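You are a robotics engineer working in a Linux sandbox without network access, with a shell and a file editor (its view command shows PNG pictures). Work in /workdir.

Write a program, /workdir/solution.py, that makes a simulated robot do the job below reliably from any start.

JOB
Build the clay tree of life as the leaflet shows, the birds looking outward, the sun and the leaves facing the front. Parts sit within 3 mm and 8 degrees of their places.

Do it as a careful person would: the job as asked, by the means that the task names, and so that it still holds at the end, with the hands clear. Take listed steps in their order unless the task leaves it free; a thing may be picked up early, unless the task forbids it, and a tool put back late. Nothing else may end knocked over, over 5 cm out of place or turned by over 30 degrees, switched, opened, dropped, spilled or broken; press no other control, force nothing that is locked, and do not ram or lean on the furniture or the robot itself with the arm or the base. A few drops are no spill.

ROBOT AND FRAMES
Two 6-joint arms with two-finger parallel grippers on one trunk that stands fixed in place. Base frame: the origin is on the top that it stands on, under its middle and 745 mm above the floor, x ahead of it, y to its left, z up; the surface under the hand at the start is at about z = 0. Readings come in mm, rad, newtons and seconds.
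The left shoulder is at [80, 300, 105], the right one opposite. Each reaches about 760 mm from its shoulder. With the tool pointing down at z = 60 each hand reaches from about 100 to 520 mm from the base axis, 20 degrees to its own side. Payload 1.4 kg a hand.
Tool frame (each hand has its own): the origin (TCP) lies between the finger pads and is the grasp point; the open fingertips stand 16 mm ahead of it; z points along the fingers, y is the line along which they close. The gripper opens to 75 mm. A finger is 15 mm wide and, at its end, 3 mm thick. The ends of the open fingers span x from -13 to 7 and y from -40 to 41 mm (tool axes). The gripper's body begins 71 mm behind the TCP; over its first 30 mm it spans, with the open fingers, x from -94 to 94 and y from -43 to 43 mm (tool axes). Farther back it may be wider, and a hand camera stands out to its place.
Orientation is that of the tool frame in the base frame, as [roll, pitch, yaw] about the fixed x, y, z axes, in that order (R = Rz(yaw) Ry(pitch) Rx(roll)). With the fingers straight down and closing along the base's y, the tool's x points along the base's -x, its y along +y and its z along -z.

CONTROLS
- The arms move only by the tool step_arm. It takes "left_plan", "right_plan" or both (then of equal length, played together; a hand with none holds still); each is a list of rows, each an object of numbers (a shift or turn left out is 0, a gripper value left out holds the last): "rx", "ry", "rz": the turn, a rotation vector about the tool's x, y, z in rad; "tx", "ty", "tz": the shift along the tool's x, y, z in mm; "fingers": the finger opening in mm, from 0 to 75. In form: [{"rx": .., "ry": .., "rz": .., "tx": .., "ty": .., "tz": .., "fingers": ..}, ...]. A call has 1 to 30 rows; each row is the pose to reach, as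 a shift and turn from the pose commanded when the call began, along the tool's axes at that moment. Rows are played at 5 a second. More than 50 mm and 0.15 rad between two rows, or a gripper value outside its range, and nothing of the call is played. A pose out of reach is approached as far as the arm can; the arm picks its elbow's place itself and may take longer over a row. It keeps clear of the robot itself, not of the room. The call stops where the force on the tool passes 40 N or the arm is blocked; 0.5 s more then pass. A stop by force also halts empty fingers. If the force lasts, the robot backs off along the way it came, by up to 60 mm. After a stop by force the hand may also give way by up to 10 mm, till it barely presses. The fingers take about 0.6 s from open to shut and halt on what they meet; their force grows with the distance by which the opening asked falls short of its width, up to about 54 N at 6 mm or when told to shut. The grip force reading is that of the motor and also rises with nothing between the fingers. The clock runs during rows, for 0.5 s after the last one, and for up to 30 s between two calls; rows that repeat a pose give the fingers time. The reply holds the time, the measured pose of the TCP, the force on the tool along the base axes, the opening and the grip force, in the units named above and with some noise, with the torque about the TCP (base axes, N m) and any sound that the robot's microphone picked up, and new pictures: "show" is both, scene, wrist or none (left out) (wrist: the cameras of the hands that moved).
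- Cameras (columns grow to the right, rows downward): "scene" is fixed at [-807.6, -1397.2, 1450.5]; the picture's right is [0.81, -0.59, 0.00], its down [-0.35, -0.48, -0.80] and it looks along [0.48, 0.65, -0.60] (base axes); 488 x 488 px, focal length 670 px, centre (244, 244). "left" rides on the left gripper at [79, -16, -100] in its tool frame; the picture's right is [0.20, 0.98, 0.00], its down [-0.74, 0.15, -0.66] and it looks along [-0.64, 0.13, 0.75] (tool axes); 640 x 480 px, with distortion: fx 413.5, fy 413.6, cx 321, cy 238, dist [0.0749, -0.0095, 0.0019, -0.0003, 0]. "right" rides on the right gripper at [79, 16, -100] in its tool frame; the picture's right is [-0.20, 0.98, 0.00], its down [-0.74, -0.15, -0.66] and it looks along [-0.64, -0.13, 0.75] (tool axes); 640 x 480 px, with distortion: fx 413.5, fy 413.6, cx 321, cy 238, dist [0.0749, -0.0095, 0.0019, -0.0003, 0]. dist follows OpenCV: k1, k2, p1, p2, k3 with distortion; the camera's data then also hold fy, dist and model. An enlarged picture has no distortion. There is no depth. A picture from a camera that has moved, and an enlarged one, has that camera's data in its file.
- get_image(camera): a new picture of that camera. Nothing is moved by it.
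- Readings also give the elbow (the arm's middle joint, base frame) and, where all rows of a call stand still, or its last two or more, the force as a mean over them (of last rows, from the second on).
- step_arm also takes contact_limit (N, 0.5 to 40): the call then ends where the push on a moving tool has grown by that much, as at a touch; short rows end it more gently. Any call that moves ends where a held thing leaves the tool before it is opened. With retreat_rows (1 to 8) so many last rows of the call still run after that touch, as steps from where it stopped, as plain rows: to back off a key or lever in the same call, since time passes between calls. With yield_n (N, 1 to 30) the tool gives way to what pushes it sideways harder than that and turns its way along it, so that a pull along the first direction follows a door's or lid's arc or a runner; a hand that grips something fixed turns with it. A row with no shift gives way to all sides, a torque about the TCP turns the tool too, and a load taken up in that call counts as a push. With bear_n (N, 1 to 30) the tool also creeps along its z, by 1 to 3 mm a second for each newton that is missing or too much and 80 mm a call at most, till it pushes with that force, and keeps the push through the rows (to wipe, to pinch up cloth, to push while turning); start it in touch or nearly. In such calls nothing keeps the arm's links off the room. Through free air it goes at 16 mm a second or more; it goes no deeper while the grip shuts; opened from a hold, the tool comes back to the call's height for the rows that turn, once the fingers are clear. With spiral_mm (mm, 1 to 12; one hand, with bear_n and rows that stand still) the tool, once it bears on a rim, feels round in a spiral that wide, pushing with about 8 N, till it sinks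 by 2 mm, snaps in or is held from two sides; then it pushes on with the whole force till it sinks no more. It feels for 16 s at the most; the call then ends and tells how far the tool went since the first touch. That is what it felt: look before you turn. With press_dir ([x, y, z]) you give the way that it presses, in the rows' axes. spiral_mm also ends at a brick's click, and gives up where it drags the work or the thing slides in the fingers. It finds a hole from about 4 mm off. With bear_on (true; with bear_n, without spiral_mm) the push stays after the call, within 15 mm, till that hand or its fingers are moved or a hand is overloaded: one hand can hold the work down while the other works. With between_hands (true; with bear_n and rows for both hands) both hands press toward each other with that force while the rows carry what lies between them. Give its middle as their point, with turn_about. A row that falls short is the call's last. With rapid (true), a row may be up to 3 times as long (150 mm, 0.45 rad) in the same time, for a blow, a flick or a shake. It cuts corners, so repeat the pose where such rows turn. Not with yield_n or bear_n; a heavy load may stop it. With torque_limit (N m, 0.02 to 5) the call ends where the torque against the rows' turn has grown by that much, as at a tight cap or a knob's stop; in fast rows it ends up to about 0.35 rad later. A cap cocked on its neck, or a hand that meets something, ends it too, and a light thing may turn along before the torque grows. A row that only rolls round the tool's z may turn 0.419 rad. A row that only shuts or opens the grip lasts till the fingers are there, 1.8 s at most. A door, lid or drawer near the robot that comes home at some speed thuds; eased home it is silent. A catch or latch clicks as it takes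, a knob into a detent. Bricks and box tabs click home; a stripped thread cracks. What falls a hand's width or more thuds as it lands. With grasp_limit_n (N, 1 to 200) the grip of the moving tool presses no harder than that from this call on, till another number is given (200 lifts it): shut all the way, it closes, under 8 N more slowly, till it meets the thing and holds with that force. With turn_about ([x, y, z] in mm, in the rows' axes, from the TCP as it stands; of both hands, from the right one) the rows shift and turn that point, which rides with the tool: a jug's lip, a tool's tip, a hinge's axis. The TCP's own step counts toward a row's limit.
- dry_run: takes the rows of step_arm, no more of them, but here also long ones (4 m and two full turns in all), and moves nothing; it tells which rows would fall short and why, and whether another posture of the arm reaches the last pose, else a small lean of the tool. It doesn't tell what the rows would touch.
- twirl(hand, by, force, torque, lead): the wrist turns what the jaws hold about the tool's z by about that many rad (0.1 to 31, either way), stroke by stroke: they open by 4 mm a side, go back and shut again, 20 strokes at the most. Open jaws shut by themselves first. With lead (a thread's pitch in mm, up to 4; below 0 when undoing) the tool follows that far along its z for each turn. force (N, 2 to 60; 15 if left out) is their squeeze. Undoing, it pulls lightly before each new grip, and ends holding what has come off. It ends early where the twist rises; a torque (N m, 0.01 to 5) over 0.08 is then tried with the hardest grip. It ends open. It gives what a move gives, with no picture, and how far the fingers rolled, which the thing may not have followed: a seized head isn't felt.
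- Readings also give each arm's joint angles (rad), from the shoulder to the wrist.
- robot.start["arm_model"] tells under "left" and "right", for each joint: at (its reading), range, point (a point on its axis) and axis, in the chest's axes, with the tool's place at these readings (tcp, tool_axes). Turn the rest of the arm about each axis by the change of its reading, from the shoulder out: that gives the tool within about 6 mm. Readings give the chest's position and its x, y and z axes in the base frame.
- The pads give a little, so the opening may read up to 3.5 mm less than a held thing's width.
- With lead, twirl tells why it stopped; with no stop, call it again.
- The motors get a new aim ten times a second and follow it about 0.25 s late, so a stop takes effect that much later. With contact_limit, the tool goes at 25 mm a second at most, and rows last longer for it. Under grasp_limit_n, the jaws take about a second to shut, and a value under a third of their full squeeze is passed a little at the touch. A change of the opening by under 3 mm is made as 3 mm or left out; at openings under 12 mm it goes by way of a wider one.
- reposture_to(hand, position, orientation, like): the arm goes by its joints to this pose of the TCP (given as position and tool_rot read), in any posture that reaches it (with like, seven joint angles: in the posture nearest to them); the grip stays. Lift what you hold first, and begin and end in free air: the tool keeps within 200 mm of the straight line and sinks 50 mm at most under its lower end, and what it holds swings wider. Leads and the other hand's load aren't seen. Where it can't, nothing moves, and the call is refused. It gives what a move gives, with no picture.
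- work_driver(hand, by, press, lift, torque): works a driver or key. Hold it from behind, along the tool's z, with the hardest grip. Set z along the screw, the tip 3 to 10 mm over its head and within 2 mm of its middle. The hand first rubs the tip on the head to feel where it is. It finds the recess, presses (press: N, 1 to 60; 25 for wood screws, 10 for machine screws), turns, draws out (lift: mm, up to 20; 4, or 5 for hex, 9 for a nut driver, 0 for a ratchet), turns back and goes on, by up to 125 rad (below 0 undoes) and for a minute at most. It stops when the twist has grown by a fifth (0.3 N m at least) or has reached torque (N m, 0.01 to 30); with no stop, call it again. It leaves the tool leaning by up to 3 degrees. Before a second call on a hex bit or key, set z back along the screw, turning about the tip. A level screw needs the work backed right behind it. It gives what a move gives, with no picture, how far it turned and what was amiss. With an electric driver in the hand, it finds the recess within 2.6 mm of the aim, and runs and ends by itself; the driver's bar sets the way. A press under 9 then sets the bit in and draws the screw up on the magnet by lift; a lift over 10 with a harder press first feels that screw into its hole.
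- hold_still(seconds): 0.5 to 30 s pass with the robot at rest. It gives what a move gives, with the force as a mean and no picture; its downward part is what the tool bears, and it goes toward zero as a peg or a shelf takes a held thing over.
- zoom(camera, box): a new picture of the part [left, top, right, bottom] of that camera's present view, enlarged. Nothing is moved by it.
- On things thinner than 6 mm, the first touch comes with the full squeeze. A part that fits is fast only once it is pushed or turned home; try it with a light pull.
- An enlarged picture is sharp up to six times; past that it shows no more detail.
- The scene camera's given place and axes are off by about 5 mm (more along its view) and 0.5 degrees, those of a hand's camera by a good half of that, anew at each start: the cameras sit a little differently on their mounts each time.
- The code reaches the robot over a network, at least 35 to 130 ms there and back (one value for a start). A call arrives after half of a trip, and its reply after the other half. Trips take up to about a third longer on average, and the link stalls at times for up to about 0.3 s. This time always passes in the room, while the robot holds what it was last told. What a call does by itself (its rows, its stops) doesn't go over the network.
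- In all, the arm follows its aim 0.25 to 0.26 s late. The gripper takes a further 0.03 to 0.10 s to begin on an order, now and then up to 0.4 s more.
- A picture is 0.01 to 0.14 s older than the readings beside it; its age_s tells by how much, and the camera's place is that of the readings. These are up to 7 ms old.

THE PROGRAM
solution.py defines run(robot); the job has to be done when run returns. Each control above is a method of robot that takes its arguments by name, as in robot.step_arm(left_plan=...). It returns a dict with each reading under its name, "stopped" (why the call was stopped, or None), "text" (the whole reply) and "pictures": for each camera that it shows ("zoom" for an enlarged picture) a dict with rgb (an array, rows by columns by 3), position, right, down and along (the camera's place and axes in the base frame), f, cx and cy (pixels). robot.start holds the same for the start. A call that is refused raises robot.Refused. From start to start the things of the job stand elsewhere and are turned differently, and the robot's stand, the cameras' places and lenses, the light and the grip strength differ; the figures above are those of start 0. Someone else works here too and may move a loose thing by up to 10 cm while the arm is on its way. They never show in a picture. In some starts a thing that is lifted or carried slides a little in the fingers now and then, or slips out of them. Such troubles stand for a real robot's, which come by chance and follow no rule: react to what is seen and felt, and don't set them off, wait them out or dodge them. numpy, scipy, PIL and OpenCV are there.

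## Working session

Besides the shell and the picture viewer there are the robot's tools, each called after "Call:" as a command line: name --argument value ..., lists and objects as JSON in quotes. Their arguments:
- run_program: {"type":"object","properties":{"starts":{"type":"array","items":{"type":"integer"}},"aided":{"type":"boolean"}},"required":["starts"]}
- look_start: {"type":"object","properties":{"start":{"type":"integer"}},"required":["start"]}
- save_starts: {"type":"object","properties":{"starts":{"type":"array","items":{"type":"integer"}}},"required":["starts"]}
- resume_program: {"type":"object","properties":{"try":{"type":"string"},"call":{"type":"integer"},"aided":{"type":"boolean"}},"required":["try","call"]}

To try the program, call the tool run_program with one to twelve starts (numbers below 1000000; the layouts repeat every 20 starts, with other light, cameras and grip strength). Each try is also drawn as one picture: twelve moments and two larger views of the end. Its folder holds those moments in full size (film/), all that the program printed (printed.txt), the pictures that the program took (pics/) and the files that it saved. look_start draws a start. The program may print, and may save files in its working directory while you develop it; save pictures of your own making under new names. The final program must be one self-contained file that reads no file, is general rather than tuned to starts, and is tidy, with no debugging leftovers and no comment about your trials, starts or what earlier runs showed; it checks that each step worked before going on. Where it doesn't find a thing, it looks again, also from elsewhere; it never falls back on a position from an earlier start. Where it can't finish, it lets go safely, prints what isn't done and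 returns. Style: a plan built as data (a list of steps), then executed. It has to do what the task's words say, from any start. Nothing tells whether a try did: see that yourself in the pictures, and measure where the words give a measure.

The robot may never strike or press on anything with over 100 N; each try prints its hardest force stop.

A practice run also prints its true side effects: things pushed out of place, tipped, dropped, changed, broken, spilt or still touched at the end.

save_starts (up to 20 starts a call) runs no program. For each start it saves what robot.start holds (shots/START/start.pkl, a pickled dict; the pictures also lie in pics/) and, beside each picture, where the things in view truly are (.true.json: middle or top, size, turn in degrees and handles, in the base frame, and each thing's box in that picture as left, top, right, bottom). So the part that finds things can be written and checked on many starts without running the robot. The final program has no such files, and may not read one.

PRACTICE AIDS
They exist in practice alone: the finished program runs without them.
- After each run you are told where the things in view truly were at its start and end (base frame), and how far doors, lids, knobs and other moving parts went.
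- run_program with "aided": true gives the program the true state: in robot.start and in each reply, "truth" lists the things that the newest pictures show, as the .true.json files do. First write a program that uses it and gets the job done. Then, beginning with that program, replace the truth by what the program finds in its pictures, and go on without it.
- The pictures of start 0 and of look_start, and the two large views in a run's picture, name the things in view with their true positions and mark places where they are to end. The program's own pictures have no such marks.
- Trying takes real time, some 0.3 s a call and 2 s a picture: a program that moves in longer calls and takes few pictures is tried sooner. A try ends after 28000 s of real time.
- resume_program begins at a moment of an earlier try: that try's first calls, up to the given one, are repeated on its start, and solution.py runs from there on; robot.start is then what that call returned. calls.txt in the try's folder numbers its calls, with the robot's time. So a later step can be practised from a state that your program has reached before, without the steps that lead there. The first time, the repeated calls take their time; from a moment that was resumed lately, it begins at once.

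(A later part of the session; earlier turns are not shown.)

```bash
cd /workdir && cat src/a_geometry.py src/c_models.py dev/hooks.py dev/sim.py dev/fake.py dev/x_drop.py dev/x_go.py dev/go.sh dev/build.sh dev/vt.py
```

```text
from collections import Counter, namedtuple
from contextlib import suppress
from copy import copy
from functools import cache, cached_property, lru_cache
from itertools import chain, islice, product
from operator import attrgetter

import cv2
import numpy as np
from scipy.optimize import least_squares
from scipy.spatial import cKDTree
from scipy.spatial.distance import cdist
from scipy.spatial.transform import Rotation

# --------------------------------------------------------------------------- geometry

X, Y, Z = np.eye(3)


def length(v):
    return np.linalg.norm(v, axis=-1)


def unit(v):
    v = np.asarray(v, float)
    return v / np.maximum(length(v)[..., None], 1e-12)


def turn(vector):
    """Rotation matrix of a rotation vector, or of each of many."""
    return Rotation.from_rotvec(np.array(vector, float)).as_matrix()


def turn_vector(matrix):
    return Rotation.from_matrix(np.array(matrix)).as_rotvec()


def about(axis, degrees):
    return turn(np.multiply.outer(np.radians(degrees), axis))


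def turn_onto(a, b):
    """The shortest rotation that takes direction a to direction b."""
    axis = np.cross(a, b)
    return turn(unit(axis) * np.arctan2(length(axis), np.dot(a, b)))


def angle_between(a, b):
    return np.degrees(np.arccos(np.clip((unit(a) * unit(b)).sum(-1), -1, 1)))


def wrap(value, period):
    return (value + period / 2) % period - period / 2


def rotated(matrix, vector):
    return (matrix @ np.asarray(vector, float)[..., None])[..., 0]


def in_radians(spread):
    """Three lengths and three angles, the angles in radians."""
    return np.r_[spread[:3], np.radians(spread[3:])]


def combinations(*values):
    """One array for each list of values, which together run through all their combinations."""
    return np.array(list(product(*values)), float).T


class Pose:
    """A rigid transform, or many of them: position p (mm) and rotation matrix R."""

    def __init__(self, p=(0, 0, 0), R=np.eye(3)):
        self.p, self.R = np.array(p, float), np.array(R, float)

    @classmethod
    def from_axes(cls, p, axes):
        return cls(p, Rotation.from_matrix(np.transpose(axes)).as_matrix())

    def __mul__(self, other):
        return Pose(self.p + rotated(self.R, other.p), self.R @ other.R)

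    def __call__(self, points):
        points = np.asarray(points, float)
        return points @ self.R.swapaxes(-1, -2) + (self.p[:, None] if self.p.ndim == points.ndim == 2 else self.p)

    def __getitem__(self, index):
        return Pose(self.p[index], np.broadcast_to(self.R, self.p.shape + (3,))[index])

    def inverse(self):
        back = self.R.swapaxes(-1, -2)
        return Pose(-rotated(back, self.p), back)

    def shifted(self, by):
        return Pose(self.p + by, self.R)

    def turned(self, matrix, pivot):
        return Pose(pivot + rotated(matrix, self.p - pivot), matrix @ self.R)

    def nudged(self, step, pivot):
        """Turned about a point by the rotation vector step[3:], and shifted by step[:3]."""
        return self.turned(turn(step[3:]), pivot).shifted(step[:3])

    def step_from(self, other, point):
        """The nudge, about a point of the other pose's frame, that leads from that pose to this one."""
        return np.r_[self(point) - other(point), turn_vector(self.R @ other.R.T)]

    def towards(self, other, shares):
        return Pose(self.p + np.multiply.outer(shares, other.p - self.p),
                    turn(np.multiply.outer(shares, turn_vector(other.R @ self.R.T))) @ self.R)

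    def angle_to(self, other):
        return np.degrees(length(turn_vector(other.R @ self.R.swapaxes(-1, -2))))

    @property
    def up(self):
        return self.R[..., 2]

    @property
    def yaw(self):
        return np.degrees(np.arctan2(self.R[1, 0] - self.R[0, 1], self.R[0, 0] + self.R[1, 1]))

    @property
    def tilt(self):
        return angle_between(self.up, Z)


RACK_TOP = 16
MAT_THICKNESS = 9


def hole(radius, at):
    return lathe('dark', 16, [(0, 0), (radius, 0), (radius, .05), (0, .05)], at)


def rack(radius):
    """The piece of a rack that belongs to one of its holes."""
    return Shape(block('wood', [(0, 0, 0, 0), (15, 30, 0, 0), (15, 30, 0, RACK_TOP), (0, 0, 0, RACK_TOP)]),
                 hole(radius, RACK_TOP * Z))


def peg():
    return lathe('wood', 12, [(0, -14), (2.0, -14), (3.0, -12.5), (3.0, 0), (0, 0)])


def flower(petals, heart):
    return Shape(
        peg(), lathe('green', 16, [(0, 0), (6.5, 0), (6.5, 8.2), (8.7, 12), (0, 12)]),
        lathe(petals, 48, [(0, 12), (9.4, 12, .7), (15.1, 17, 1.3), (16.2, 25, 1.5), (12.2, 27, 1.1), (5, 24.5, .4),
                           (0, 24.5)], petals=8),
        lathe(heart, 8, [(0, 24), (5.1, 24), (5.1, 26.6), (2, 29.6), (0, 29.6)]))


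def socket(y, z):
    body = lathe(['white'] * 6 + ['dark'] * 2, 20, [(0, -20.8), (8.2, -20.8), (12.5, -15.8), (12.5, -2), (11, 0),
                                                    (4.3, 0), (3.3, -1), (3.3, -15), (0, -15)], (0, y, z))
    return merge([body, knob('pink', (11.8, y, z - 10), 2.8), knob('pink', (-11.8, y, z - 10), 2.8)])


def bough(sockets, limbs, dots):
    half = [socket(y, z) for y, z in sockets] + [branch('teal', 7.3, path) for path in limbs]
    half += [knob('yellow', (x, y, z), 2.3) for y, z in dots for x in (-6.8, 6.8)]
    return Shape(hub('teal', 24, [(16, 0), (19, 4), (19, 18), (16, 22)], 7.45), around(2, merge(half)))


def make_shapes():
    return {
        'peg rack': rack(3.5),
        'candle rack': rack(8),
        'stub': Shape(block('wood', [(6, 6, 0, 0), (6, 6, 0, 14), (0, 0, 0, 14)])),
        'trunk': Shape(
            block('clay', [(0, 0, 0, 0), (52.4, 65, 0, 0), (52.4, 65, 0, 22), (0, 0, 0, 22)], (-2.5, 0, 0)),
            hole(3.4, (-34, 40, 22)), hole(3.4, (-34, -40, 22)),
            *[slab(colour, [(6.3, 4.3), (0, 17.2), (-6.3, 4.3)], .1, .01, (-54.9, 13.85 * (4 - k), 0))
              for k, colour in enumerate(['white', 'teal', 'yellow'] * 3)],
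            lathe('teal', 24, [(0, 22), (28, 22), (18, 37), (16, 46), (21, 60), (0, 60)]),
            around(10, knob('white', (0, 18.2, 43.2), 2.85)),
            block('wood', [(7, 7, 1.2, 60), (7, 7, 1.2, 161), (5.8, 5.8, 1.2, 162), (0, 0, 0, 162)])),
        'long bough': bough([(55, 22), (100, 32), (148, 52)],
                            [[(17, 11), (45, 10)], [(65, 10), (77.7, 10), (88.5, 20.2)],
                             [(110, 20), (123.8, 20.4), (136, 40)]], [(30, 12), (77.7, 11), (124, 21)]),
        'short bough': bough([(50, 28), (94, 46)],
                             [[(17, 11), (27.6, 10.5), (38.5, 16)], [(60, 16), (72, 16.3), (82.3, 34)]],
                             [(27.7, 12), (72, 17)]),
        'bead': Shape(lathe(['purple'] * 3 + ['gold'] + ['purple'] * 5, 24, [
            (10.5, 0), (16, 0), (14.7, 5.5), (21, 18), (21, 22), (14.7, 34.5), (16, 40), (10.5, 40), (10.5, 20),
            (10.5, 0)])),
        'sun': Shape(
            lathe('gold', 20, [(0, 0), (15.5, 0), (19, 4), (19, 17.3), (15.5, 21.7), (7.3, 28.3), (0, 28.3)]),
            lathe('gold', 24, [(0, -7.5), (10, -6.6), (20.1, -4), (20.1, 4), (10, 6.6), (0, 7.5)], (0, 0, 47.2), X),
            around(12, block('orange', [(2.9, 4.7, 0, 66), (2.9, .1, 0, 76), (0, 0, 0, 76)]), X, (0, 0, 47.2)),
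            *[lathe('dark', 12, [(0, -7.3), (2, -7.3), (2, 7.3), (0, 7.3)], (0, y, 51.1), X) for y in (5.4, -5.4)]),
        'holder': Shape(peg(), lathe('orange', 24, [
            (0, 0), (6.5, 0), (9.1, 3.0), (17, 8), (17, 10), (12, 10), (12.5, 22), (9, 22), (7.4, 19.2), (7.4, 9),
            (0, 9)])),
        'candle': Shape(lathe('white', 16, [(0, 0), (6.0, 0), (7, 1.0), (7, 70.5), (3, 76.5), (0, 76.5)]),
                        lathe('white', 6, [(0, 76.5), (.7, 76.5), (.7, 83.5), (0, 83.5)])),
        'pink flower': flower('pink', 'yellow'),
        'yellow flower': flower('yellow', 'pink'),
        'pear': Shape(peg(), lathe('lime', 16, [(0, 0), (6.0, 0), (12.1, 7.0), (12.1, 15.7), (7.1, 23.6), (5.2, 29),
                                                (2.5, 30), (0, 30)]),
                      lathe('dark', 6, [(0, 30), (1, 30), (1, 34), (0, 34)])),
        'apple': Shape(peg(), lathe('red', 16, [(0, 0), (6.1, 0), (13, 7.0), (13.1, 18.3), (8.1, 24.4), (0, 24.4)]),
                       lathe('dark', 6, [(0, 24.4), (1, 24.4), (1, 27.8), (0, 27.8)])),
        'leaf': Shape(
            peg(), lathe('green', 16, [(0, 0), (7, 0), (6, 6), (0, 6)]),
            slab('green', [(4.3, 5), (11.2, 15.9), (11.8, 18.3), (10.6, 20.5), (.7, 34.8), (-.8, 34.8), (-8.8, 23),
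                           (-10.5, 18.2), (-9.8, 13.1), (-4.4, 5)], 3.7, .8),
            slab('white', [(.75, 6.1), (.75, 29.3), (-.75, 29.3), (-.75, 6.1)], 4.2, .01)),
        'bird': Shape(
            peg(), lathe('yellow', 16, [(0, 0), (7, 0), (5.4, 8), (0, 8)]),
            lathe('blue', 16, [(0, -15), (4.6, -15), (8.3, -11), (10, -5), (10, 0), (9.2, 5), (6.5, 11), (3.4, 17),
                               (0, 17)], (0, 0, 16.2), unit([0, 10, -2])),
            lathe('blue', 12, [(0, -6.6), (2.9, -6.6), (7.1, -1.9), (7.1, 1.9), (2.9, 6.6), (0, 6.6)], (0, -12.1, 29.1)),
            lathe('yellow', 8, [(0, 0), (2.6, 0), (.4, 7.3), (0, 7.3)], (0, -19, 29.1), -Y),
            slab('pink', [(16, 14.6), (27.9, 24.2), (22, 32.9), (11.7, 20.2)], 2.8, .2),
            *[slab('white', [(11.8, 17.2), (-4.3, 18.7), (-5.8, 16.5), (-3.7, 13.1), (-.6, 11.7)], .9, .2, (x, 0, 0))
              for x in (9.9, -9.9)],
            *[knob('dark', (x, -14.2, 31.2), 1.15) for x in (6.5, -6.5)]),
    }


SHAPES = make_shapes()




# ======== dev hooks (never in the final program)
import re, pickle, time, traceback, io, glob, os
TIMES=Counter(); LOG=[]; CALLS=[0]; T0=time.time()
class Counting:
    def __init__(s,robot): s.r=robot; s.start=robot.start; s.Refused=robot.Refused
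    def __getattr__(s,name):
        if name.startswith('__'): raise AttributeError(name)
        f=getattr(s.r,name)
        def call(**kw):
            CALLS[0]+=1; t0=time.time(); r=f(**kw); s.clock=r.get('clock'); TIMES[name]+=time.time()-t0
            for t in r.get('truth') or []:
                key=(t['name'],); now=(tuple(t.get('centre',())),t.get('yaw'),t.get('tilt'))
                if now not in TRUTH.setdefault(key,[])[-2:] and 'centre' in t: TRUTH[key].append(now); _truth.append(f"[{CALLS[0]}] {t['name']} {now}")
            extra=[l for l in r['text'].split('\n') if not re.match(r'(clock|(left|right)_[a-z_ ]*|chest [a-z]*|picture.*|truth|(left|right) joints allow.*):',l)]
            if name not in('get_image','zoom') and extra: note('text',name,extra)
            return r
        return call
_txt=[]; TRUTH={}; _truth=[]
def note(*a):
    f=lambda x: np.array2string(x,precision=1,suppress_small=True,max_line_width=200,separator=' ').replace('[ ','[').replace('  ',' ') if isinstance(x,np.ndarray) else f'{x:.2f}' if isinstance(x,(float,np.floating)) else str(x)
    _txt.append(f'[{CALLS[0]}] '+' '.join(map(f,a)))
def flush():
    open('truth.txt','w').write('\n'.join(_truth)+'\n')
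    open('log.txt','w').write('\n'.join(_txt)+'\n'); pickle.dump(LOG,open('log.pkl','wb'))
_placed=Arm.placed
def placed(self,data):
    p=_placed(self,data); p.call=CALLS[0]
    LOG.append(dict(t='pic',call=CALLS[0],side=self.side,data={k:v for k,v in data.items() if k!='rgb'},p=p.camera.p,R=p.camera.R,tp=self.pose.p,tR=self.pose.R,gap=self.gap,motors=self.motors,play=self.play,cmd=self.chain.solve(self.command,self.motors)[0]))
    return p
Arm.placed=placed
_name=lambda s:next((k for k,v in SHAPES.items() if v is s),None) or next((('hand',g,sd) for sd in(1,-1) for g in range(80) if (g,sd) in _hands and _hands[g,sd] is s),None)
_hands={}; _hs=hand_shape
def hand_shape(g,sd): _hands[int(g),sd]=_hs(g,sd); return _hands[int(g),sd]
_pp=lambda P:(P.p,P.R)
_fit=Fit.__init__; QUIET=[False]
def fit_init(self,pictures,shape,guess,spread,others=(),search=4.0,focus=WHOLE):
    _fit(self,pictures,shape,guess,spread,others,search,focus)
    LOG.append(dict(t='fit',call=CALLS[0],kind=_name(shape),pics=[(getattr(p,'call',None),_pp(p.camera),[(_name(s),_pp(q)) for s,q in p.hands]) for p in pictures],guess=_pp(guess),pose=_pp(self.pose),spread=spread,search=search,focus=focus,score=self.score,scores=self.scores,others=[(_name(s),_pp(q)) for s,q in others],quiet=QUIET[0]))
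    if not QUIET[0]: note(f' fit#{len(LOG)-1}',_name(shape),'/'.join(f'{s:.2f}' for s in self.scores),'d',self.pose(focus[0])-guess(focus[0]),np.degrees(turn_vector(self.pose.R@guess.R.T)))
Fit.__init__=fit_init
def after(cls,name,what):
    f=getattr(cls,name)
    def g(self,*a,**k):
        r=f(self,*a,**k); note(*what(self,r,*a,**k)); return r
    setattr(cls,name,g)
after(Arm,'inch',lambda s,r,g,*a,**k:('  inch',s.side,'off',r,'deg',float(s.pose.angle_to(g)),'F',np.array(s.reply[s.side+'_force'])))
after(Arm,'set_fingers',lambda s,r,o,**k:('  fingers',o,'gap',s.gap,'force',s.reply[s.side+'_grip_force']))
def _off(a):
    c=copy(a.calibration); c.use(c.values); return a.pose.p-c.base(a.chain.forward(a.posture)[0].p)
after(Placing,'sight',lambda s,r,*a:(' SIGHT' if s.arm.held else ' CHECK','xy',s.error.p[:2],'over',s.error.p[2]-(s.seat.rise if s.arm.held else 0),'lean',np.degrees(s.error.up[:2]),'yaw',s.error.yaw,'offsets',_off(s.arm),_off(s.watcher),'gap',s.arm.gap,'chi',_chi()))
after(Placing,'view_tree',lambda s,r,*a:(' TREE',*(('yaw',wrap(s.bough.place.yaw,180),'at',s.bough.place.p,'lean',np.degrees(s.bough.pose.up[:2])) if s.bough else ()),*(('trunk',s.tree[0].pose.p,s.tree[0].pose.yaw) if s.tree else ()),'offsets',_off(s.arm),_off(s.watcher),'chi',_chi()))
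_S=[None]; _si=Sightings.__init__
def sinit(s,*a): _S[0]=s; _si(s,*a)
Sightings.__init__=sinit
def _chi():
    out=[]
    for arm,thing,seen,pivot,w in _S[0].found: e=(arm.pose*seen).step_from(thing.pose,pivot); out.append(round(e@w@e))
    return '/'.join(map(str,out))
_hold=check_hold
def check_hold(room,arm):
    b=arm.held.place; _hold(room,arm); d=arm.held.place.step_from(b,b.inverse().p); note(' HOLD moved',d[:3],np.degrees(d[3:]),'gap',arm.gap)
_print=print
def print(*a):
    note('PRINT',*a)
    if not str(a[0]).startswith('Setback'): _print(*a)
_work=Job.work_on
def work_on(self,step):
    note('STEP',step.name); _work(self,step); save_state(self,str(len(self.built)-1) if step.name in self.built else f'c{CALLS[0]}')
Job.work_on=work_on
_clear=Job.get_clear
def get_clear(self): save_state(self,f'c{CALLS[0]}'); _clear(self)
Job.get_clear=get_clear
after(Arm,'sweep',lambda s,r,P,*a:('  sweep',s.side,len(P),'off',s.pose.p-s.tool_at(P[-1]).p))
after(Placing,'arrive',lambda s,r:(' watcher at',s.watcher.pose(s.watcher.calibration.mount.p)-s.mouth,'own',s.arm.pose(s.arm.calibration.mount.p)-s.mouth))
_take=take
def take(room,c):
    yw=lambda g:round(np.degrees(np.arctan2(-g.R[0,1],g.R[1,1]))); g=c.thing.pose*c.grasp
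    note('TAKE',c.thing.kind,c.thing.pose.p,c.arm.side,'yaw',yw(g),'->',yw(c.arm.tool_at(c.arrival)),'pitch',round(np.degrees(np.arccos(-c.grasp.up[2]))),'roll',round(np.degrees(np.arcsin(c.grasp.R[2,1]))),'cost',c.cost); _take(room,c)
_survey=Job.survey
def survey(self,*a,**k):
    QUIET[0]=True
    try: return _survey(self,*a,**k)
    finally:
        QUIET[0]=False
        for t in self.room.things:
            if t not in self.built.values() or t.kind=='trunk': note('  found',t.kind,t.pose.p,'yaw',t.pose.yaw,'tilt',t.pose.tilt)
        note('area',self.room.area)
        for n,t in self.built.items():
            if t.seat: e=t.seat.error_of(t); note('  built',n,e.p,'tilt',e.tilt,'yaw',e.yaw,'world',t.pose.p)
        save_state(self,f'c{CALLS[0]}' if len(self.built)>1 else '0')
Job.survey=survey
class _P(pickle.Pickler):
    def persistent_id(s,o):
        if isinstance(o,Counting): return 'robot'
        if isinstance(o,type) and globals().get(o.__name__) is o and o.__module__==Job.__module__: return o.__name__
        if isinstance(o,np.ndarray) and o.ndim==3 and o.dtype==np.uint8: return 'rgb'
def save_state(job,name):
    with open(f'state_{name}.pkl','wb') as f: _P(f).dump((CALLS[0],job))
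    note('STATE',name,'call',CALLS[0],'real',round(time.time()-T0),'cpu',round(time.process_time()),{k:round(v) for k,v in TIMES.items()}); flush()
def load_state(path,robot):
    u=pickle.Unpickler
    class U(u):
        def persistent_load(s,k): return robot if k=='robot' else np.zeros((480,640,3),np.uint8) if k=='rgb' else globals()[k]
    CALLS[0],job=U(open(path,'rb')).load(); return job
# kinematic run of the plan without vision: sim.py RUN/state.pkl [dx dy [dyaw]]
exec(open('/workdir/dev/vt.py').read())
V=[False]
def place(arm,q): arm.motors=arm.calibration.motors(q,arm.play)
ROWS=[0]
def sweep(s,P,fingers=None):
    place(s,P[-1]); ROWS[0]+=len(P)
    if fingers is not None: s.gap=fingers
def inch(s,goal,pace=0,learn=True):
    q,m=s.solve(goal,s.posture,0)
    if m>2: raise Setback('cannot reach')
    place(s,q); return np.zeros(3)
def set_fingers(s,o,**k):
    if o is not None: s.gap=o or JOB[0].carry.width
def release(s,o): s.held=None; s.gap=o
Arm.sweep,Arm.inch,Arm.set_fingers,Arm.release,Arm.anchor=sweep,inch,set_fingers,release,lambda s:0
def close_look(*a): return True
Placing.sight=Placing.view_tree=lambda *a:0
JOB=[None]; OUT=[]; WAYS=[]
_c=Room.connect
def connect(s,arm,ends,free,tries):
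    t=time.time(); r=_c(s,arm,ends,free,tries); WAYS.append((tries,len(r) if r else 0,round(time.time()-t,1))); return r
Room.connect=connect
_take=take
def take(room,c):
    yw=lambda g:round(np.degrees(np.arctan2(-g.R[0,1],g.R[1,1]))); g=c.thing.pose*c.grasp
    OUT.append(f"{c.thing.kind:14}{c.thing.pose.p[:2].round()} {c.arm.side:5} yaw {yw(g)} -> {yw(c.arm.tool_at(c.arrival))} pitch {np.degrees(np.arccos(-c.grasp.up[2])):.0f} cost {c.cost:.1f}"); _take(room,c)
_arr=Placing.arrive
def arrive(s):
    _arr(s); w=s.watcher.camera.p-s.mouth; o=s.arm.camera.p-s.mouth; OUT[-1]+=f" watcher {w.round()} angle {angle_between(w,o):.0f}"
Placing.arrive=arrive
def prepare(path,shift=(0,0,0),front=True):
    job=load_job(path); JOB[0]=job
    for a in job.room.arms: a.forget_nudges(); a.carrier=None
    for t in job.room.things:
        if front and t.kind in TWO_FACED and not t.carrier and abs(t.pose.yaw)>90: t.put(t.pose*Pose(R=about(Z,180)))
    t=job.built['trunk']; t.put(t.pose.turned(about(Z,shift[2]),t.pose.p).shifted([shift[0],shift[1],0]))
    return job
def play(job,verbose=True):
    fails=0
    while job.remaining() and fails<2:
        st=job.remaining()[0]; t=time.time(); n=len(OUT)
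        try: job.work_on(st)
        except Setback as e: fails+=1; OUT.append(f'!! {st.name}: {e}'); job.get_clear()
        if len(OUT)>n: OUT[-1]+=f' ({time.time()-t:.0f}s)'
        if verbose:
            for l in OUT[n:]: print(l,flush=True)
    return not job.remaining()
if __name__=='__main__':
    a=sys.argv; play(prepare(a[1],[float(x) for x in (a[2:]+['0']*3)[:3]])); print(sorted(Counter(w[:2] for w in WAYS).items()),sum(w[2] for w in WAYS),ROWS)
# a kinematic stand-in for the robot, to try planning code offline
from vt import *
class Fake:
    class Refused(Exception): pass
    def __init__(s,n=0):
        s.start=pickle.load(open(f'/workdir/shots/{n}/start.pkl','rb')); s.r=dict(s.start); s.r['text']=''; s.calls=0
        s.ch={h:Chain(s.start['arm_model'][h],Pose((0,0,105))) for h in('left','right')}
        s.cmd={h:s.ch[h].tool for h in s.ch}; s.q={h:s.ch[h].rest for h in s.ch}
        s.mount={h:s.cmd[h].inverse()*camera_of(s.start['pictures'][h]) for h in s.ch}
    def set(s,h,P):
        s.cmd[h]=P; s.q[h],m=s.ch[h].solve(P,s.q[h]); assert m<1,m
        s.r[h+'_position']=P.p; s.r[h+'_tool_rot']=Rotation.from_matrix(P.R).as_euler('xyz'); s.r[h+'_joint angles']=np.insert(s.q[h],2,0)
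    def reposture_to(s,hand,position,orientation,like=None): s.set(hand,Pose(position,Rotation.from_euler('xyz',orientation).as_matrix())); return dict(s.r)
    def step_arm(s,left_plan=None,right_plan=None,**k):
        s.calls+=1
        for h,rows in(('left',left_plan),('right',right_plan)):
            if rows:
                assert len(rows)<=30; c=s.cmd[h]
                for r in rows:
                    P=c*Pose([r['tx'],r['ty'],r['tz']],turn([r['rx'],r['ry'],r['rz']])); assert length(P.p-s.cmd[h].p)<50 and P.angle_to(s.cmd[h])<8.59
                    s.set(h,P)
                    if 'fingers' in r: s.r[h+'_finger_gap']=r['fingers']
        return dict(s.r)
    def get_image(s,camera):
        c=s.cmd[camera]*s.mount[camera]; d=dict(s.start['pictures'][camera],position=c.p,right=c.R[:,0],down=c.R[:,1],along=c.R[:,2]); return dict(pictures={camera:d},text='')
def run(robot):
    robot=Counting(robot); rng=np.random.default_rng(int(robot.start['pictures']['scene']['rgb'].sum()))
    try:
        job=Job(robot); room=job.room
        for a in room.arms: a.anchor()
        for _ in range(3):
            try: job.survey(); break
            except Setback as e: note('PRINT',e)
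        virtual=dict(job.built)
        for st in PLAN:
            t=Thing(st.kind,Pose(st.at,about(Z,st.yaw))); t.carrier=virtual[st.onto]; virtual[st.name]=t
        kinds=list(rng.permutation(list(KINDS)[1:])); drops=[]
        for kind in kinds:
            if kind in ('pear','apple','pink flower','yellow flower') and rng.random()<.25: continue
            steps=[s for s in PLAN if s.kind==kind]; st=steps[rng.integers(len(steps))]; pg=KINDS[kind].peg
            seat=Seat(virtual[st.onto],Pose(st.at,about(Z,st.yaw)),st.mouth-st.at[2]+pg,pg)
            try:
                _,c=plan_fetch(room,job.loose(kind),seat); take(room,c); arm=c.arm
                way=room.way(arm,c.arrival,arm.gap)
                if way is None: room.park(room.other(arm)); way=room.way(arm,c.arrival,arm.gap)
                n=max(int(len(way)*rng.uniform(.15,.85)),2)
                if n>4: arm.sweep(way[:n-3])
                t=arm.held; at=arm.tool_at(way[n-1]).p; arm.held=None; room.things.remove(t)
                arm.sweep(way[max(n-3,0) if n>4 else 0:n],min(c.width+30,OPEN)); drops.append((kind,at)); note('DROP',kind,at)
                arm.inch(arm.pose.shifted(25*Z),6,learn=False)
            except Exception as e:
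                note('PRINT',kind,repr(e))
                with suppress(Setback):
                    for a in room.arms:
                        if a.held: room.things.remove(a.held); a.release(OPEN)
                    job.get_clear()
        truth={}; gi=robot.r.get_image
        def spy(**k):
            r=gi(**k)
            for t in r.get('truth') or []:
                if 'centre' in t: truth[t['name'],tuple(np.round(t['centre']))]=t
            return r
        class R:
            def __getattr__(s,n): return spy if n=='get_image' else getattr(real,n)
        real=robot.r; R.start=real.start; robot.r=R()
        s=Survey(room,combinations(range(115,620,35),range(-520,580,40),(0,30)).T); s.take(15)
        pics=[dict(rgb=p.rgb.clip(0,255).round().astype(np.uint8),focal=p.focal,centre=p.centre,cam=_pp(p.camera),hands=[(_name(h),_pp(q)) for h,q in p.hands]) for p in s.pictures()]
        robot.get_image(camera='scene')
        pickle.dump(dict(pics=pics,truth=list(truth.values()),drops=drops),open('fallen.pkl','wb')); save_state(job,'end')
    except Exception: note(traceback.format_exc()); _print(traceback.format_exc()[-400:])
    flush()
def run(robot):
    robot=Counting(robot)
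    try:
        job=load_state('/workdir/runs/'+RESUME,robot) if RESUME else Job(robot)
        if LAST<18: del PLAN[LAST:]
        job.run()
        print('left to do:',[s.name for s in job.remaining()])
    except Exception: note(traceback.format_exc()); _print(traceback.format_exc()[-400:])
    flush()
#!/bin/sh
# go.sh LAST [RUN/state_N.pkl]
cd /workdir; echo "LAST=$1; RESUME='$2'" > /tmp/cfg.py; dev/build.sh /tmp/cfg.py ${X:-dev/x_go.py}
#!/bin/sh
# build.sh [experiment.py] : with an experiment the dev hooks are added
cd /workdir
if [ -n "$1" ]; then cat src/*.py dev/hooks.py "$@" > solution.py; else cat src/*.py > solution.py; fi
python3 -m py_compile solution.py
# dev helpers: load src, draw fits
import glob,pickle,sys,time
from PIL import Image
for _f in sorted(glob.glob('/workdir/src/[a-y]_*.py')): exec(compile(open(_f).read(),_f,'exec'))
np.set_printoptions(precision=2,suppress=True,linewidth=190)
def views(run): return {v['i']:v for v in pickle.load(open(f'/tmp/views_{run}.pkl','rb'))}
def pic(v): return Picture(v['rgb'],(v['f'],v['fy']),(v['cx'],v['cy']),Pose(v['p'],v['R']))
def draw(p,things,others=(),label='',crop=True,size=370,flip=True,focus=None):
    im=np.ascontiguousarray(np.clip(p.rgb,0,255).astype(np.uint8)); os_=[Outline(p,s,T,others,focus or WHOLE,250) for s,T in things]
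    uv=np.concatenate([o.uv for o in os_]) if os_ else np.zeros((0,2))
    lo,hi=np.zeros(2),p.size*1.
    if crop and len(uv): lo=np.maximum(uv.min(0)-20,0); hi=np.minimum(uv.max(0)+20,p.size)
    lo=lo.astype(int); hi=hi.astype(int); k=size/max(hi-lo) if crop else size/p.size[0]
    im=cv2.resize(im[lo[1]:hi[1],lo[0]:hi[0]],None,fx=k,fy=k,interpolation=cv2.INTER_CUBIC if k>1 else cv2.INTER_AREA)
    for o in os_:
        if not len(o.uv): continue
        off,sure=find_edges(p,o,2)
        for u,e,s in zip((o.uv-lo)*k,off,sure):
            cv2.circle(im,(int(u[0]*16-8),int(u[1]*16-8)),12,(0,255,0) if abs(e)<1.2 and s>.1 else (255,255,0) if s>.1 else (255,0,255),-1,cv2.LINE_AA,4)
    if flip: im=np.ascontiguousarray(im[::-1,::-1])
    cv2.putText(im,label,(3,12),0,.42,(255,255,255),1); return im
def mont(ims,W=1500,out='/tmp/m.png'):
    x=y=h=0; M=np.zeros((8000,W,3),np.uint8)
    for i in ims:
        if x+i.shape[1]>W: x=0;y+=h;h=0
        M[y:y+i.shape[0],x:x+i.shape[1]]=i; x+=i.shape[1]+2; h=max(h,i.shape[0]+2)
    Image.fromarray(M[:y+h]).save(out)
TRUE=dict(left={'holder':(245,288,25),'pink flower':(245,346,25),'yellow flower':(245,404,25),'candle':(245,462,9),'leaf':(330,289,25),'bird':(330,347,25),'pear':(330,404,25),'bead':(330,462,9),'long bough':(460,315,9),'trunk':(330,95,9)},
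 right={'holder':(330,-226,25),'pink flower':(330,-168,25),'yellow flower':(245,-168,25),'candle':(245,-342,9),'leaf':(245,-283,25),'bird':(245,-225,25),'apple':(330,-284,25),'sun':(330,-342,9),'short bough':(460,-260,9),'trunk':(330,95,9)})
import os,json
def runlog(run):
    L=pickle.load(open(f'/workdir/runs/{run}/log.pkl','rb')); P=[e for e in L if e['t']=='pic']
    F=sorted(glob.glob(f'/workdir/runs/{run}/pics/*.png'),key=lambda f:int(os.path.basename(f).split('_')[0]))
    for e,f in zip(P[::-1],F[::-1]): e['file']=f
    return L
def rgb_of(run,e):
    return np.array(Image.open(e['file']).convert('RGB'))
def picture(run,e): 
    p=Picture.of(dict(e['data'],rgb=rgb_of(run,e)),Pose(e['p'],e['R'])); p.call=e['call']; return p
def load_job(path,robot=None):
    class U(pickle.Unpickler):
        def persistent_load(s,k): return robot if k=='robot' else np.zeros((480,640,3),np.uint8) if k=='rgb' else globals()[k]
    return U(open('/workdir/runs/'+path,'rb')).load()[1]
```

```bash
cd /workdir && grep -n "STEP\|TREE\|PRINT\|built" runs/019_start48/log.txt | cut -c1-190 | awk '/STEP left pink/,/STEP bead/' | head -70
```

```text
428:[272] STEP left pink flower
452:[286]  TREE yaw -2.92 at [-0.1 0. 60. ] lean [-0. -0.] trunk [353.2 96.3 -0. ] -0.12 offsets [0. 0. 0.] [-1.3 -0.5 -1.1] chi 0/0
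458:[289]  TREE yaw -2.90 at [-0.1 0. 60. ] lean [-0. -0.1] trunk [353.2 96.2 -0. ] -0.12 offsets [0.5 1.5 -1.2] [-1.5 -0.7 -0.9] chi 0/0/0/0
465:[292]  TREE yaw -3.00 at [-0.1 0. 60. ] lean [0. -0.] trunk [353.2 96.2 -0. ] -0.12 offsets [0.3 1.7 -1.4] [-1.4 -0.7 -1. ] chi 0/0/0/0
503:[307]  TREE yaw -2.81 at [-0. 0. 60.] lean [0. -0.] trunk [352.8 96.  -0. ] -0.19 offsets [0.2 3.1 -0.6] [-1. -1. -1.2] chi 0/1/0/0
509:[310]  TREE yaw -0.29 at [-0. -0.1 59.9] lean [-0.  0.1] trunk [353.2 96.  -0. ] -0.14 offsets [0.1 2.6 -0.3] [-1.2 -0.5 -1. ] chi 0/1/1/1
521:[315] STEP right pink flower
536:[327]  TREE yaw -0.46 at [0. -0.1 59.9] lean [0. 0.3] trunk [353.5 95.9 -0. ] -0.09 offsets [0. 0. 0.] [-0.7 1.6 -1.2] chi 0/0
543:[330]  TREE yaw -0.65 at [0. -0.2 59.9] lean [-0.  0.2] trunk [353.4 96.  -0. ] -0.06 offsets [0.6 -1.2 -1. ] [-0.8 1.5 -1.3] chi 0/0/1/1
550:[333]  TREE yaw -0.39 at [0. -0.2 59.9] lean [-0.  0.1] trunk [353.5 95.9 -0. ] -0.04 offsets [-0.2 0.4 -0.9] [-0.6 1.4 -1.4] chi 0/0/0/0
594:[356]  TREE yaw -1.57 at [-0.1 -0.2 59.8] lean [0. 0.1] trunk [352.9 96.4 -0. ] 0.02 offsets [0.5 -0.6 -0.8] [-0.5 1.8 -1.8] chi 0/0/0/0
600:[359]  TREE yaw -1.84 at [-0.1 -0.2 59.8] lean [-0.1 0.1] trunk [353.3 96.4 -0. ] 0.05 offsets [0.2 -0.6 -0.7] [-0.5 1.8 -1.7] chi 0/0/0/0
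606:[362]  TREE yaw -1.59 at [-0.2 -0.2 59.8] lean [-0.1 0.1] trunk [353.2 96.4 -0. ] 0.07 offsets [0.4 -0.6 -0.7] [-0.5 1.8 -1.7] chi 0/0/0/0
612:[365]  TREE yaw -1.22 at [-0.1 -0.2 59.8] lean [-0.1 0.1] trunk [353.2 96.6 -0. ] 0.09 offsets [0.4 -0.7 -0.8] [-0.6 1.8 -1.7] chi 0/0/0/0
624:[371] STEP left holder
640:[383]  TREE yaw -2.25 at [-0.2 -0.2 59.8] lean [-0.1 0.1] trunk [352.8 96.5 -0. ] 0.04 offsets [0. 0. 0.] [0.4 0.4 -0.4] chi 0/0
647:[386]  TREE yaw -2.24 at [-0.2 -0.2 59.8] lean [-0.1 -0. ] trunk [352.8 96.3 -0. ] 0.01 offsets [-0.4 1.7 -0.7] [0.4 0.6 -0.4] chi 0/0/0/0
669:[396]  TREE yaw -2.18 at [-0.1 -0.2 59.8] lean [0. 0.] trunk [352.7 96.4 -0. ] -0.01 offsets [-0.4 1.5 -0.8] [0.4 0.6 -0.5] chi 0/0/0/0
676:[399]  TREE yaw -0.05 at [-0.1 -0.1 59.8] lean [0. 0.1] trunk [352.9 96.6 -0. ] 0.04 offsets [-0.6 1.2 -0.8] [0.5 0.8 -0.3] chi 0/0/0/0
685:[404] STEP right holder
700:[415]  TREE yaw 0.02 at [-0.1 -0.1 59.8] lean [0.1 0.1] trunk [352.9 96.4 -0. ] 0.06 offsets [0. 0. 0.] [-0.9 0.9 -0.5] chi 0/0
707:[418]  TREE yaw -0.01 at [-0.1 -0.1 59.8] lean [0.1 -0. ] trunk [352.9 96.4 -0. ] 0.11 offsets [-0.1 -1.1 -1.5] [-1.  0.8 -0.8] chi 0/0/0/0
714:[421]  TREE yaw -0.11 at [-0.1 -0.1 59.8] lean [0.1 0.1] trunk [352.9 96.4 -0. ] 0.13 offsets [0.7 -0.6 -1.5] [-1.  0.8 -0.8] chi 0/0/0/0
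762:[448]  TREE yaw -0.94 at [-0.1 -0.1 59.8] lean [0.1 0. ] trunk [353.4 96.4 -0. ] -0.01 offsets [0.1 -0.2 -1.3] [-0.6 0.3 -1.1] chi 0/0/0/0
768:[451]  TREE yaw -0.35 at [-0. -0.1 59.8] lean [0.1 0.1] trunk [353.3 96.2 -0. ] 0.01 offsets [0.1 -0.1 -1.2] [-0.5 0.2 -1.1] chi 0/0/0/1
777:[456] STEP bead
```

```bash
cd /workdir && awk '/STEP right holder/,/STEP bead/' runs/019_start48/log.txt | grep -v "fit#" | cut -c1-170 | tail -42; grep "built long\|built short" runs/019_start*/log.txt | cut -c1-150 | awk -F: '{a[$1 substr($2, index($2,"built"), 12)]=$0} END{for(k in a) print a[k]}' | sort
```

```text
[405]   fingers 38.50 gap 38.00 force 0.00
[406]   sweep right 22 off [-2.  0.5 -0.8]
[408]   inch right off [-1.6 -0.3 -2. ] deg 0.18 F [1.2 -0.5 -0.3]
[409]   inch right off [-0.4 -1.6 -0.4] deg 0.25 F [2.4 -0.6 0.8]
[410]   fingers 0 gap 22.30 force 16.60
[411]   fingers None gap 22.30 force 16.80
[412]   inch right off [-1.4 0.5 -0. ] deg 0.10 F [-0.7 1.3 -0.2]
[413]  HOLD moved [-1.5 -0.3 -0.1] [-0.5 0.4 0.3] gap 22.30
[414]   sweep left 14 off [-2.4 4. -0.1]
[415]  TREE yaw 0.02 at [-0.1 -0.1 59.8] lean [0.1 0.1] trunk [352.9 96.4 -0. ] 0.06 offsets [0. 0. 0.] [-0.9 0.9 -0.5] chi 0/0
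[416]   sweep right 4 off [0.7 0.7 1. ]
[418]  TREE yaw -0.01 at [-0.1 -0.1 59.8] lean [0.1 -0. ] trunk [352.9 96.4 -0. ] 0.11 offsets [-0.1 -1.1 -1.5] [-1.  0.8 -0.8] chi 0/0/0/0
[419]   sweep right 10 off [-2.3 1.6 1.4]
[419]  watcher at [-233.  119.6 113. ] own [-52.3 -111.8 117. ]
[421]  TREE yaw -0.11 at [-0.1 -0.1 59.8] lean [0.1 0.1] trunk [352.9 96.4 -0. ] 0.13 offsets [0.7 -0.6 -1.5] [-1.  0.8 -0.8] chi 0/0/0/0
[423]  SIGHT xy [-2.  4.3] over 14.28 lean [0.8 -0.2] yaw 0.00 offsets [0.5 -0.3 -1.6] [-0.5 0.4 -1.3] gap 22.30 chi 0/0/0/0
[424]   inch right off [-2.1 0.5 0.3] deg 0.30 F [1.6 0.5 1.1]
[425]   inch right off [-1.7 0.5 0.6] deg 0.24 F [-1.2 -0.2 -1.1]
[426]   inch right off [0.  1.9 -0.1] deg 0.20 F [0.5 0.7 -0.4]
[428]  SIGHT xy [-1.6 2.3] over 3.40 lean [-0.1 -0. ] yaw -0.00 offsets [0.4 -0.2 -1.4] [-0.5 0.4 -1.4] gap 22.30 chi 0/0/0/0
[429]   inch right off [0.6 0.7 -0.4] deg 0.23 F [-0.3 1.1 -0.1]
[430]   inch right off [0.9 0.3 0.3] deg 0.10 F [0.4 1.6 -0.5]
[431]   inch right off [0.8 -0.8 -0.4] deg 0.25 F [0.3 -0.1 -0.4]
[433]  SIGHT xy [-1.3 -0.1] over 3.08 lean [0.1 0.1] yaw -0.00 offsets [0.4 -0.1 -1.2] [-0.6 0.3 -1.5] gap 22.30 chi 0/0/0/0
[434]   inch right off [-2.6 0.2 2. ] deg 0.40 F [0. -0.2 0. ]
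[435]   inch right off [-0.5 -0.8 0.4] deg 0.26 F [0.7 1.6 1.3]
[436]   inch right off [2.8 -0.6 -1.1] deg 0.18 F [1.4 1. 0.7]
[438]  SIGHT xy [4. -0.3] over 1.83 lean [-0.  0.1] yaw 0.00 offsets [0.2 -0.1 -1.3] [-0.4 0.3 -1.4] gap 22.30 chi 0/0/0/0
[439]   inch right off [-0.2 -0.4 -2.1] deg 0.41 F [-0.6 -2. -1.3]
[440]   inch right off [-3.1 -0.7 -0.4] deg 0.16 F [-1.1 -0.4 -1.7]
[441]   inch right off [-1.7 -0.3 -0.9] deg 0.26 F [-3.3 -2. -3.6]
[443]  SIGHT xy [-2.3 -1.2] over 2.20 lean [0.2 -0.1] yaw -0.00 offsets [0.3 -0.2 -1.2] [-0.4 0.2 -1.4] gap 22.30 chi 0/0/0/0
[444]   inch right off [2.1 -0.1 1.3] deg 0.11 F [1. 0.8 1.3]
[446]  SIGHT xy [0.1 0.4] over -5.64 lean [-0.1 0. ] yaw -0.00 offsets [0.1 -0.2 -1.3] [-0.4 0.2 -1.3] gap 22.30 chi 0/0/0/0
[448]  TREE yaw -0.94 at [-0.1 -0.1 59.8] lean [0.1 0. ] trunk [353.4 96.4 -0. ] -0.01 offsets [0.1 -0.2 -1.3] [-0.6 0.3 -1.1] chi 0/0/0/0
[449]   inch right off [0.3 -0.4 2.9] deg 0.69 F [-1.6 -1.2 -3.1]
[451]  TREE yaw -0.35 at [-0. -0.1 59.8] lean [0.1 0.1] trunk [353.3 96.2 -0. ] 0.01 offsets [0.1 -0.1 -1.2] [-0.5 0.2 -1.1] chi 0/0/0/1
[452]   inch right off [1.3 1.9 2.1] deg 0.47 F [-1.2 -2.1 -1.2]
[454]   inch right off [2.5 0.7 -0.8] deg 0.14 F [0.7 0.1 -0.3]
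[456]  CHECK xy [-0.1 0.3] over 0.03 lean [-0.1 0.1] yaw 0.00 offsets [0.3 0.3 -0.9] [-0.8 0. -1.3] gap 38.40 chi 0/0/0/0
[456] STATE 9 call 456 real 2215 cpu 161 {'reposture_to': 3, 'step_arm': 1666, 'get_image': 93, 'zoom': 107}
[456] STEP bead
runs/019_start40/log.txt:[1078]   built long bough [-0.2 0.2 -0.1] tilt 0.00 yaw 0.63 world [332.8 95.6 59.9]
runs/019_start41/log.txt:[392]   built long bough [-0.1 -0.1 -0. ] tilt 0.00 yaw -1.70 world [346.5 164.9 60. ]
runs/019_start44/log.txt:[859]   built long bough [0. -0.1 -0.1] tilt 0.00 yaw 0.04 world [312.7 115.5 59.9]
runs/019_start44/log.txt:[859]   built short bough [-0. -0. 0.] tilt 0.00 yaw 0.20 world [312.6 115.6 122. ]
runs/019_start45/log.txt:[1079]   built long bough [0.3 0.1 -0.1] tilt 0.00 yaw -0.13 world [312.5 115.8 59.9]
runs/019_start45/log.txt:[1079]   built short bough [0.1 -0.1 -0. ] tilt 0.00 yaw -0.67 world [312.3 115.6 122. ]
runs/019_start46/log.txt:[875]   built long bough [-0.1 0.1 -0.1] tilt 0.00 yaw -0.24 world [353.  96.6 59.9]
runs/019_start46/log.txt:[875]   built short bough [-0.  0.1 -0.1] tilt 0.00 yaw 0.27 world [353.1 96.6 121.9]
runs/019_start48/log.txt:[1004]   built long bough [0.2 -0.2 -0.2] tilt 0.00 yaw -0.76 world [352.9 95.1 59.8]
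runs/019_start48/log.txt:[1004]   built short bough [0.1 -0.1 0. ] tilt 0.00 yaw -0.05 world [352.8 95.2 122. ]
runs/019_start50/log.txt:[823]   built long bough [0.3 -0.2 -0.1] tilt 0.00 yaw -0.32 world [313.3 95.6 59.9]
runs/019_start50/log.txt:[823]   built short bough [0.2 0.1 -0.1] tilt 0.00 yaw 0.01 world [313.2 95.8 121.9]
runs/019_start51/log.txt:[880]   built long bough [0.3 0.2 -0.1] tilt 0.00 yaw 0.57 world [333.3 95.9 59.9]
runs/019_start51/log.txt:[880]   built short bough [0.2 -0. -0. ] tilt 0.00 yaw -0.43 world [333.2 95.7 122. ]
```

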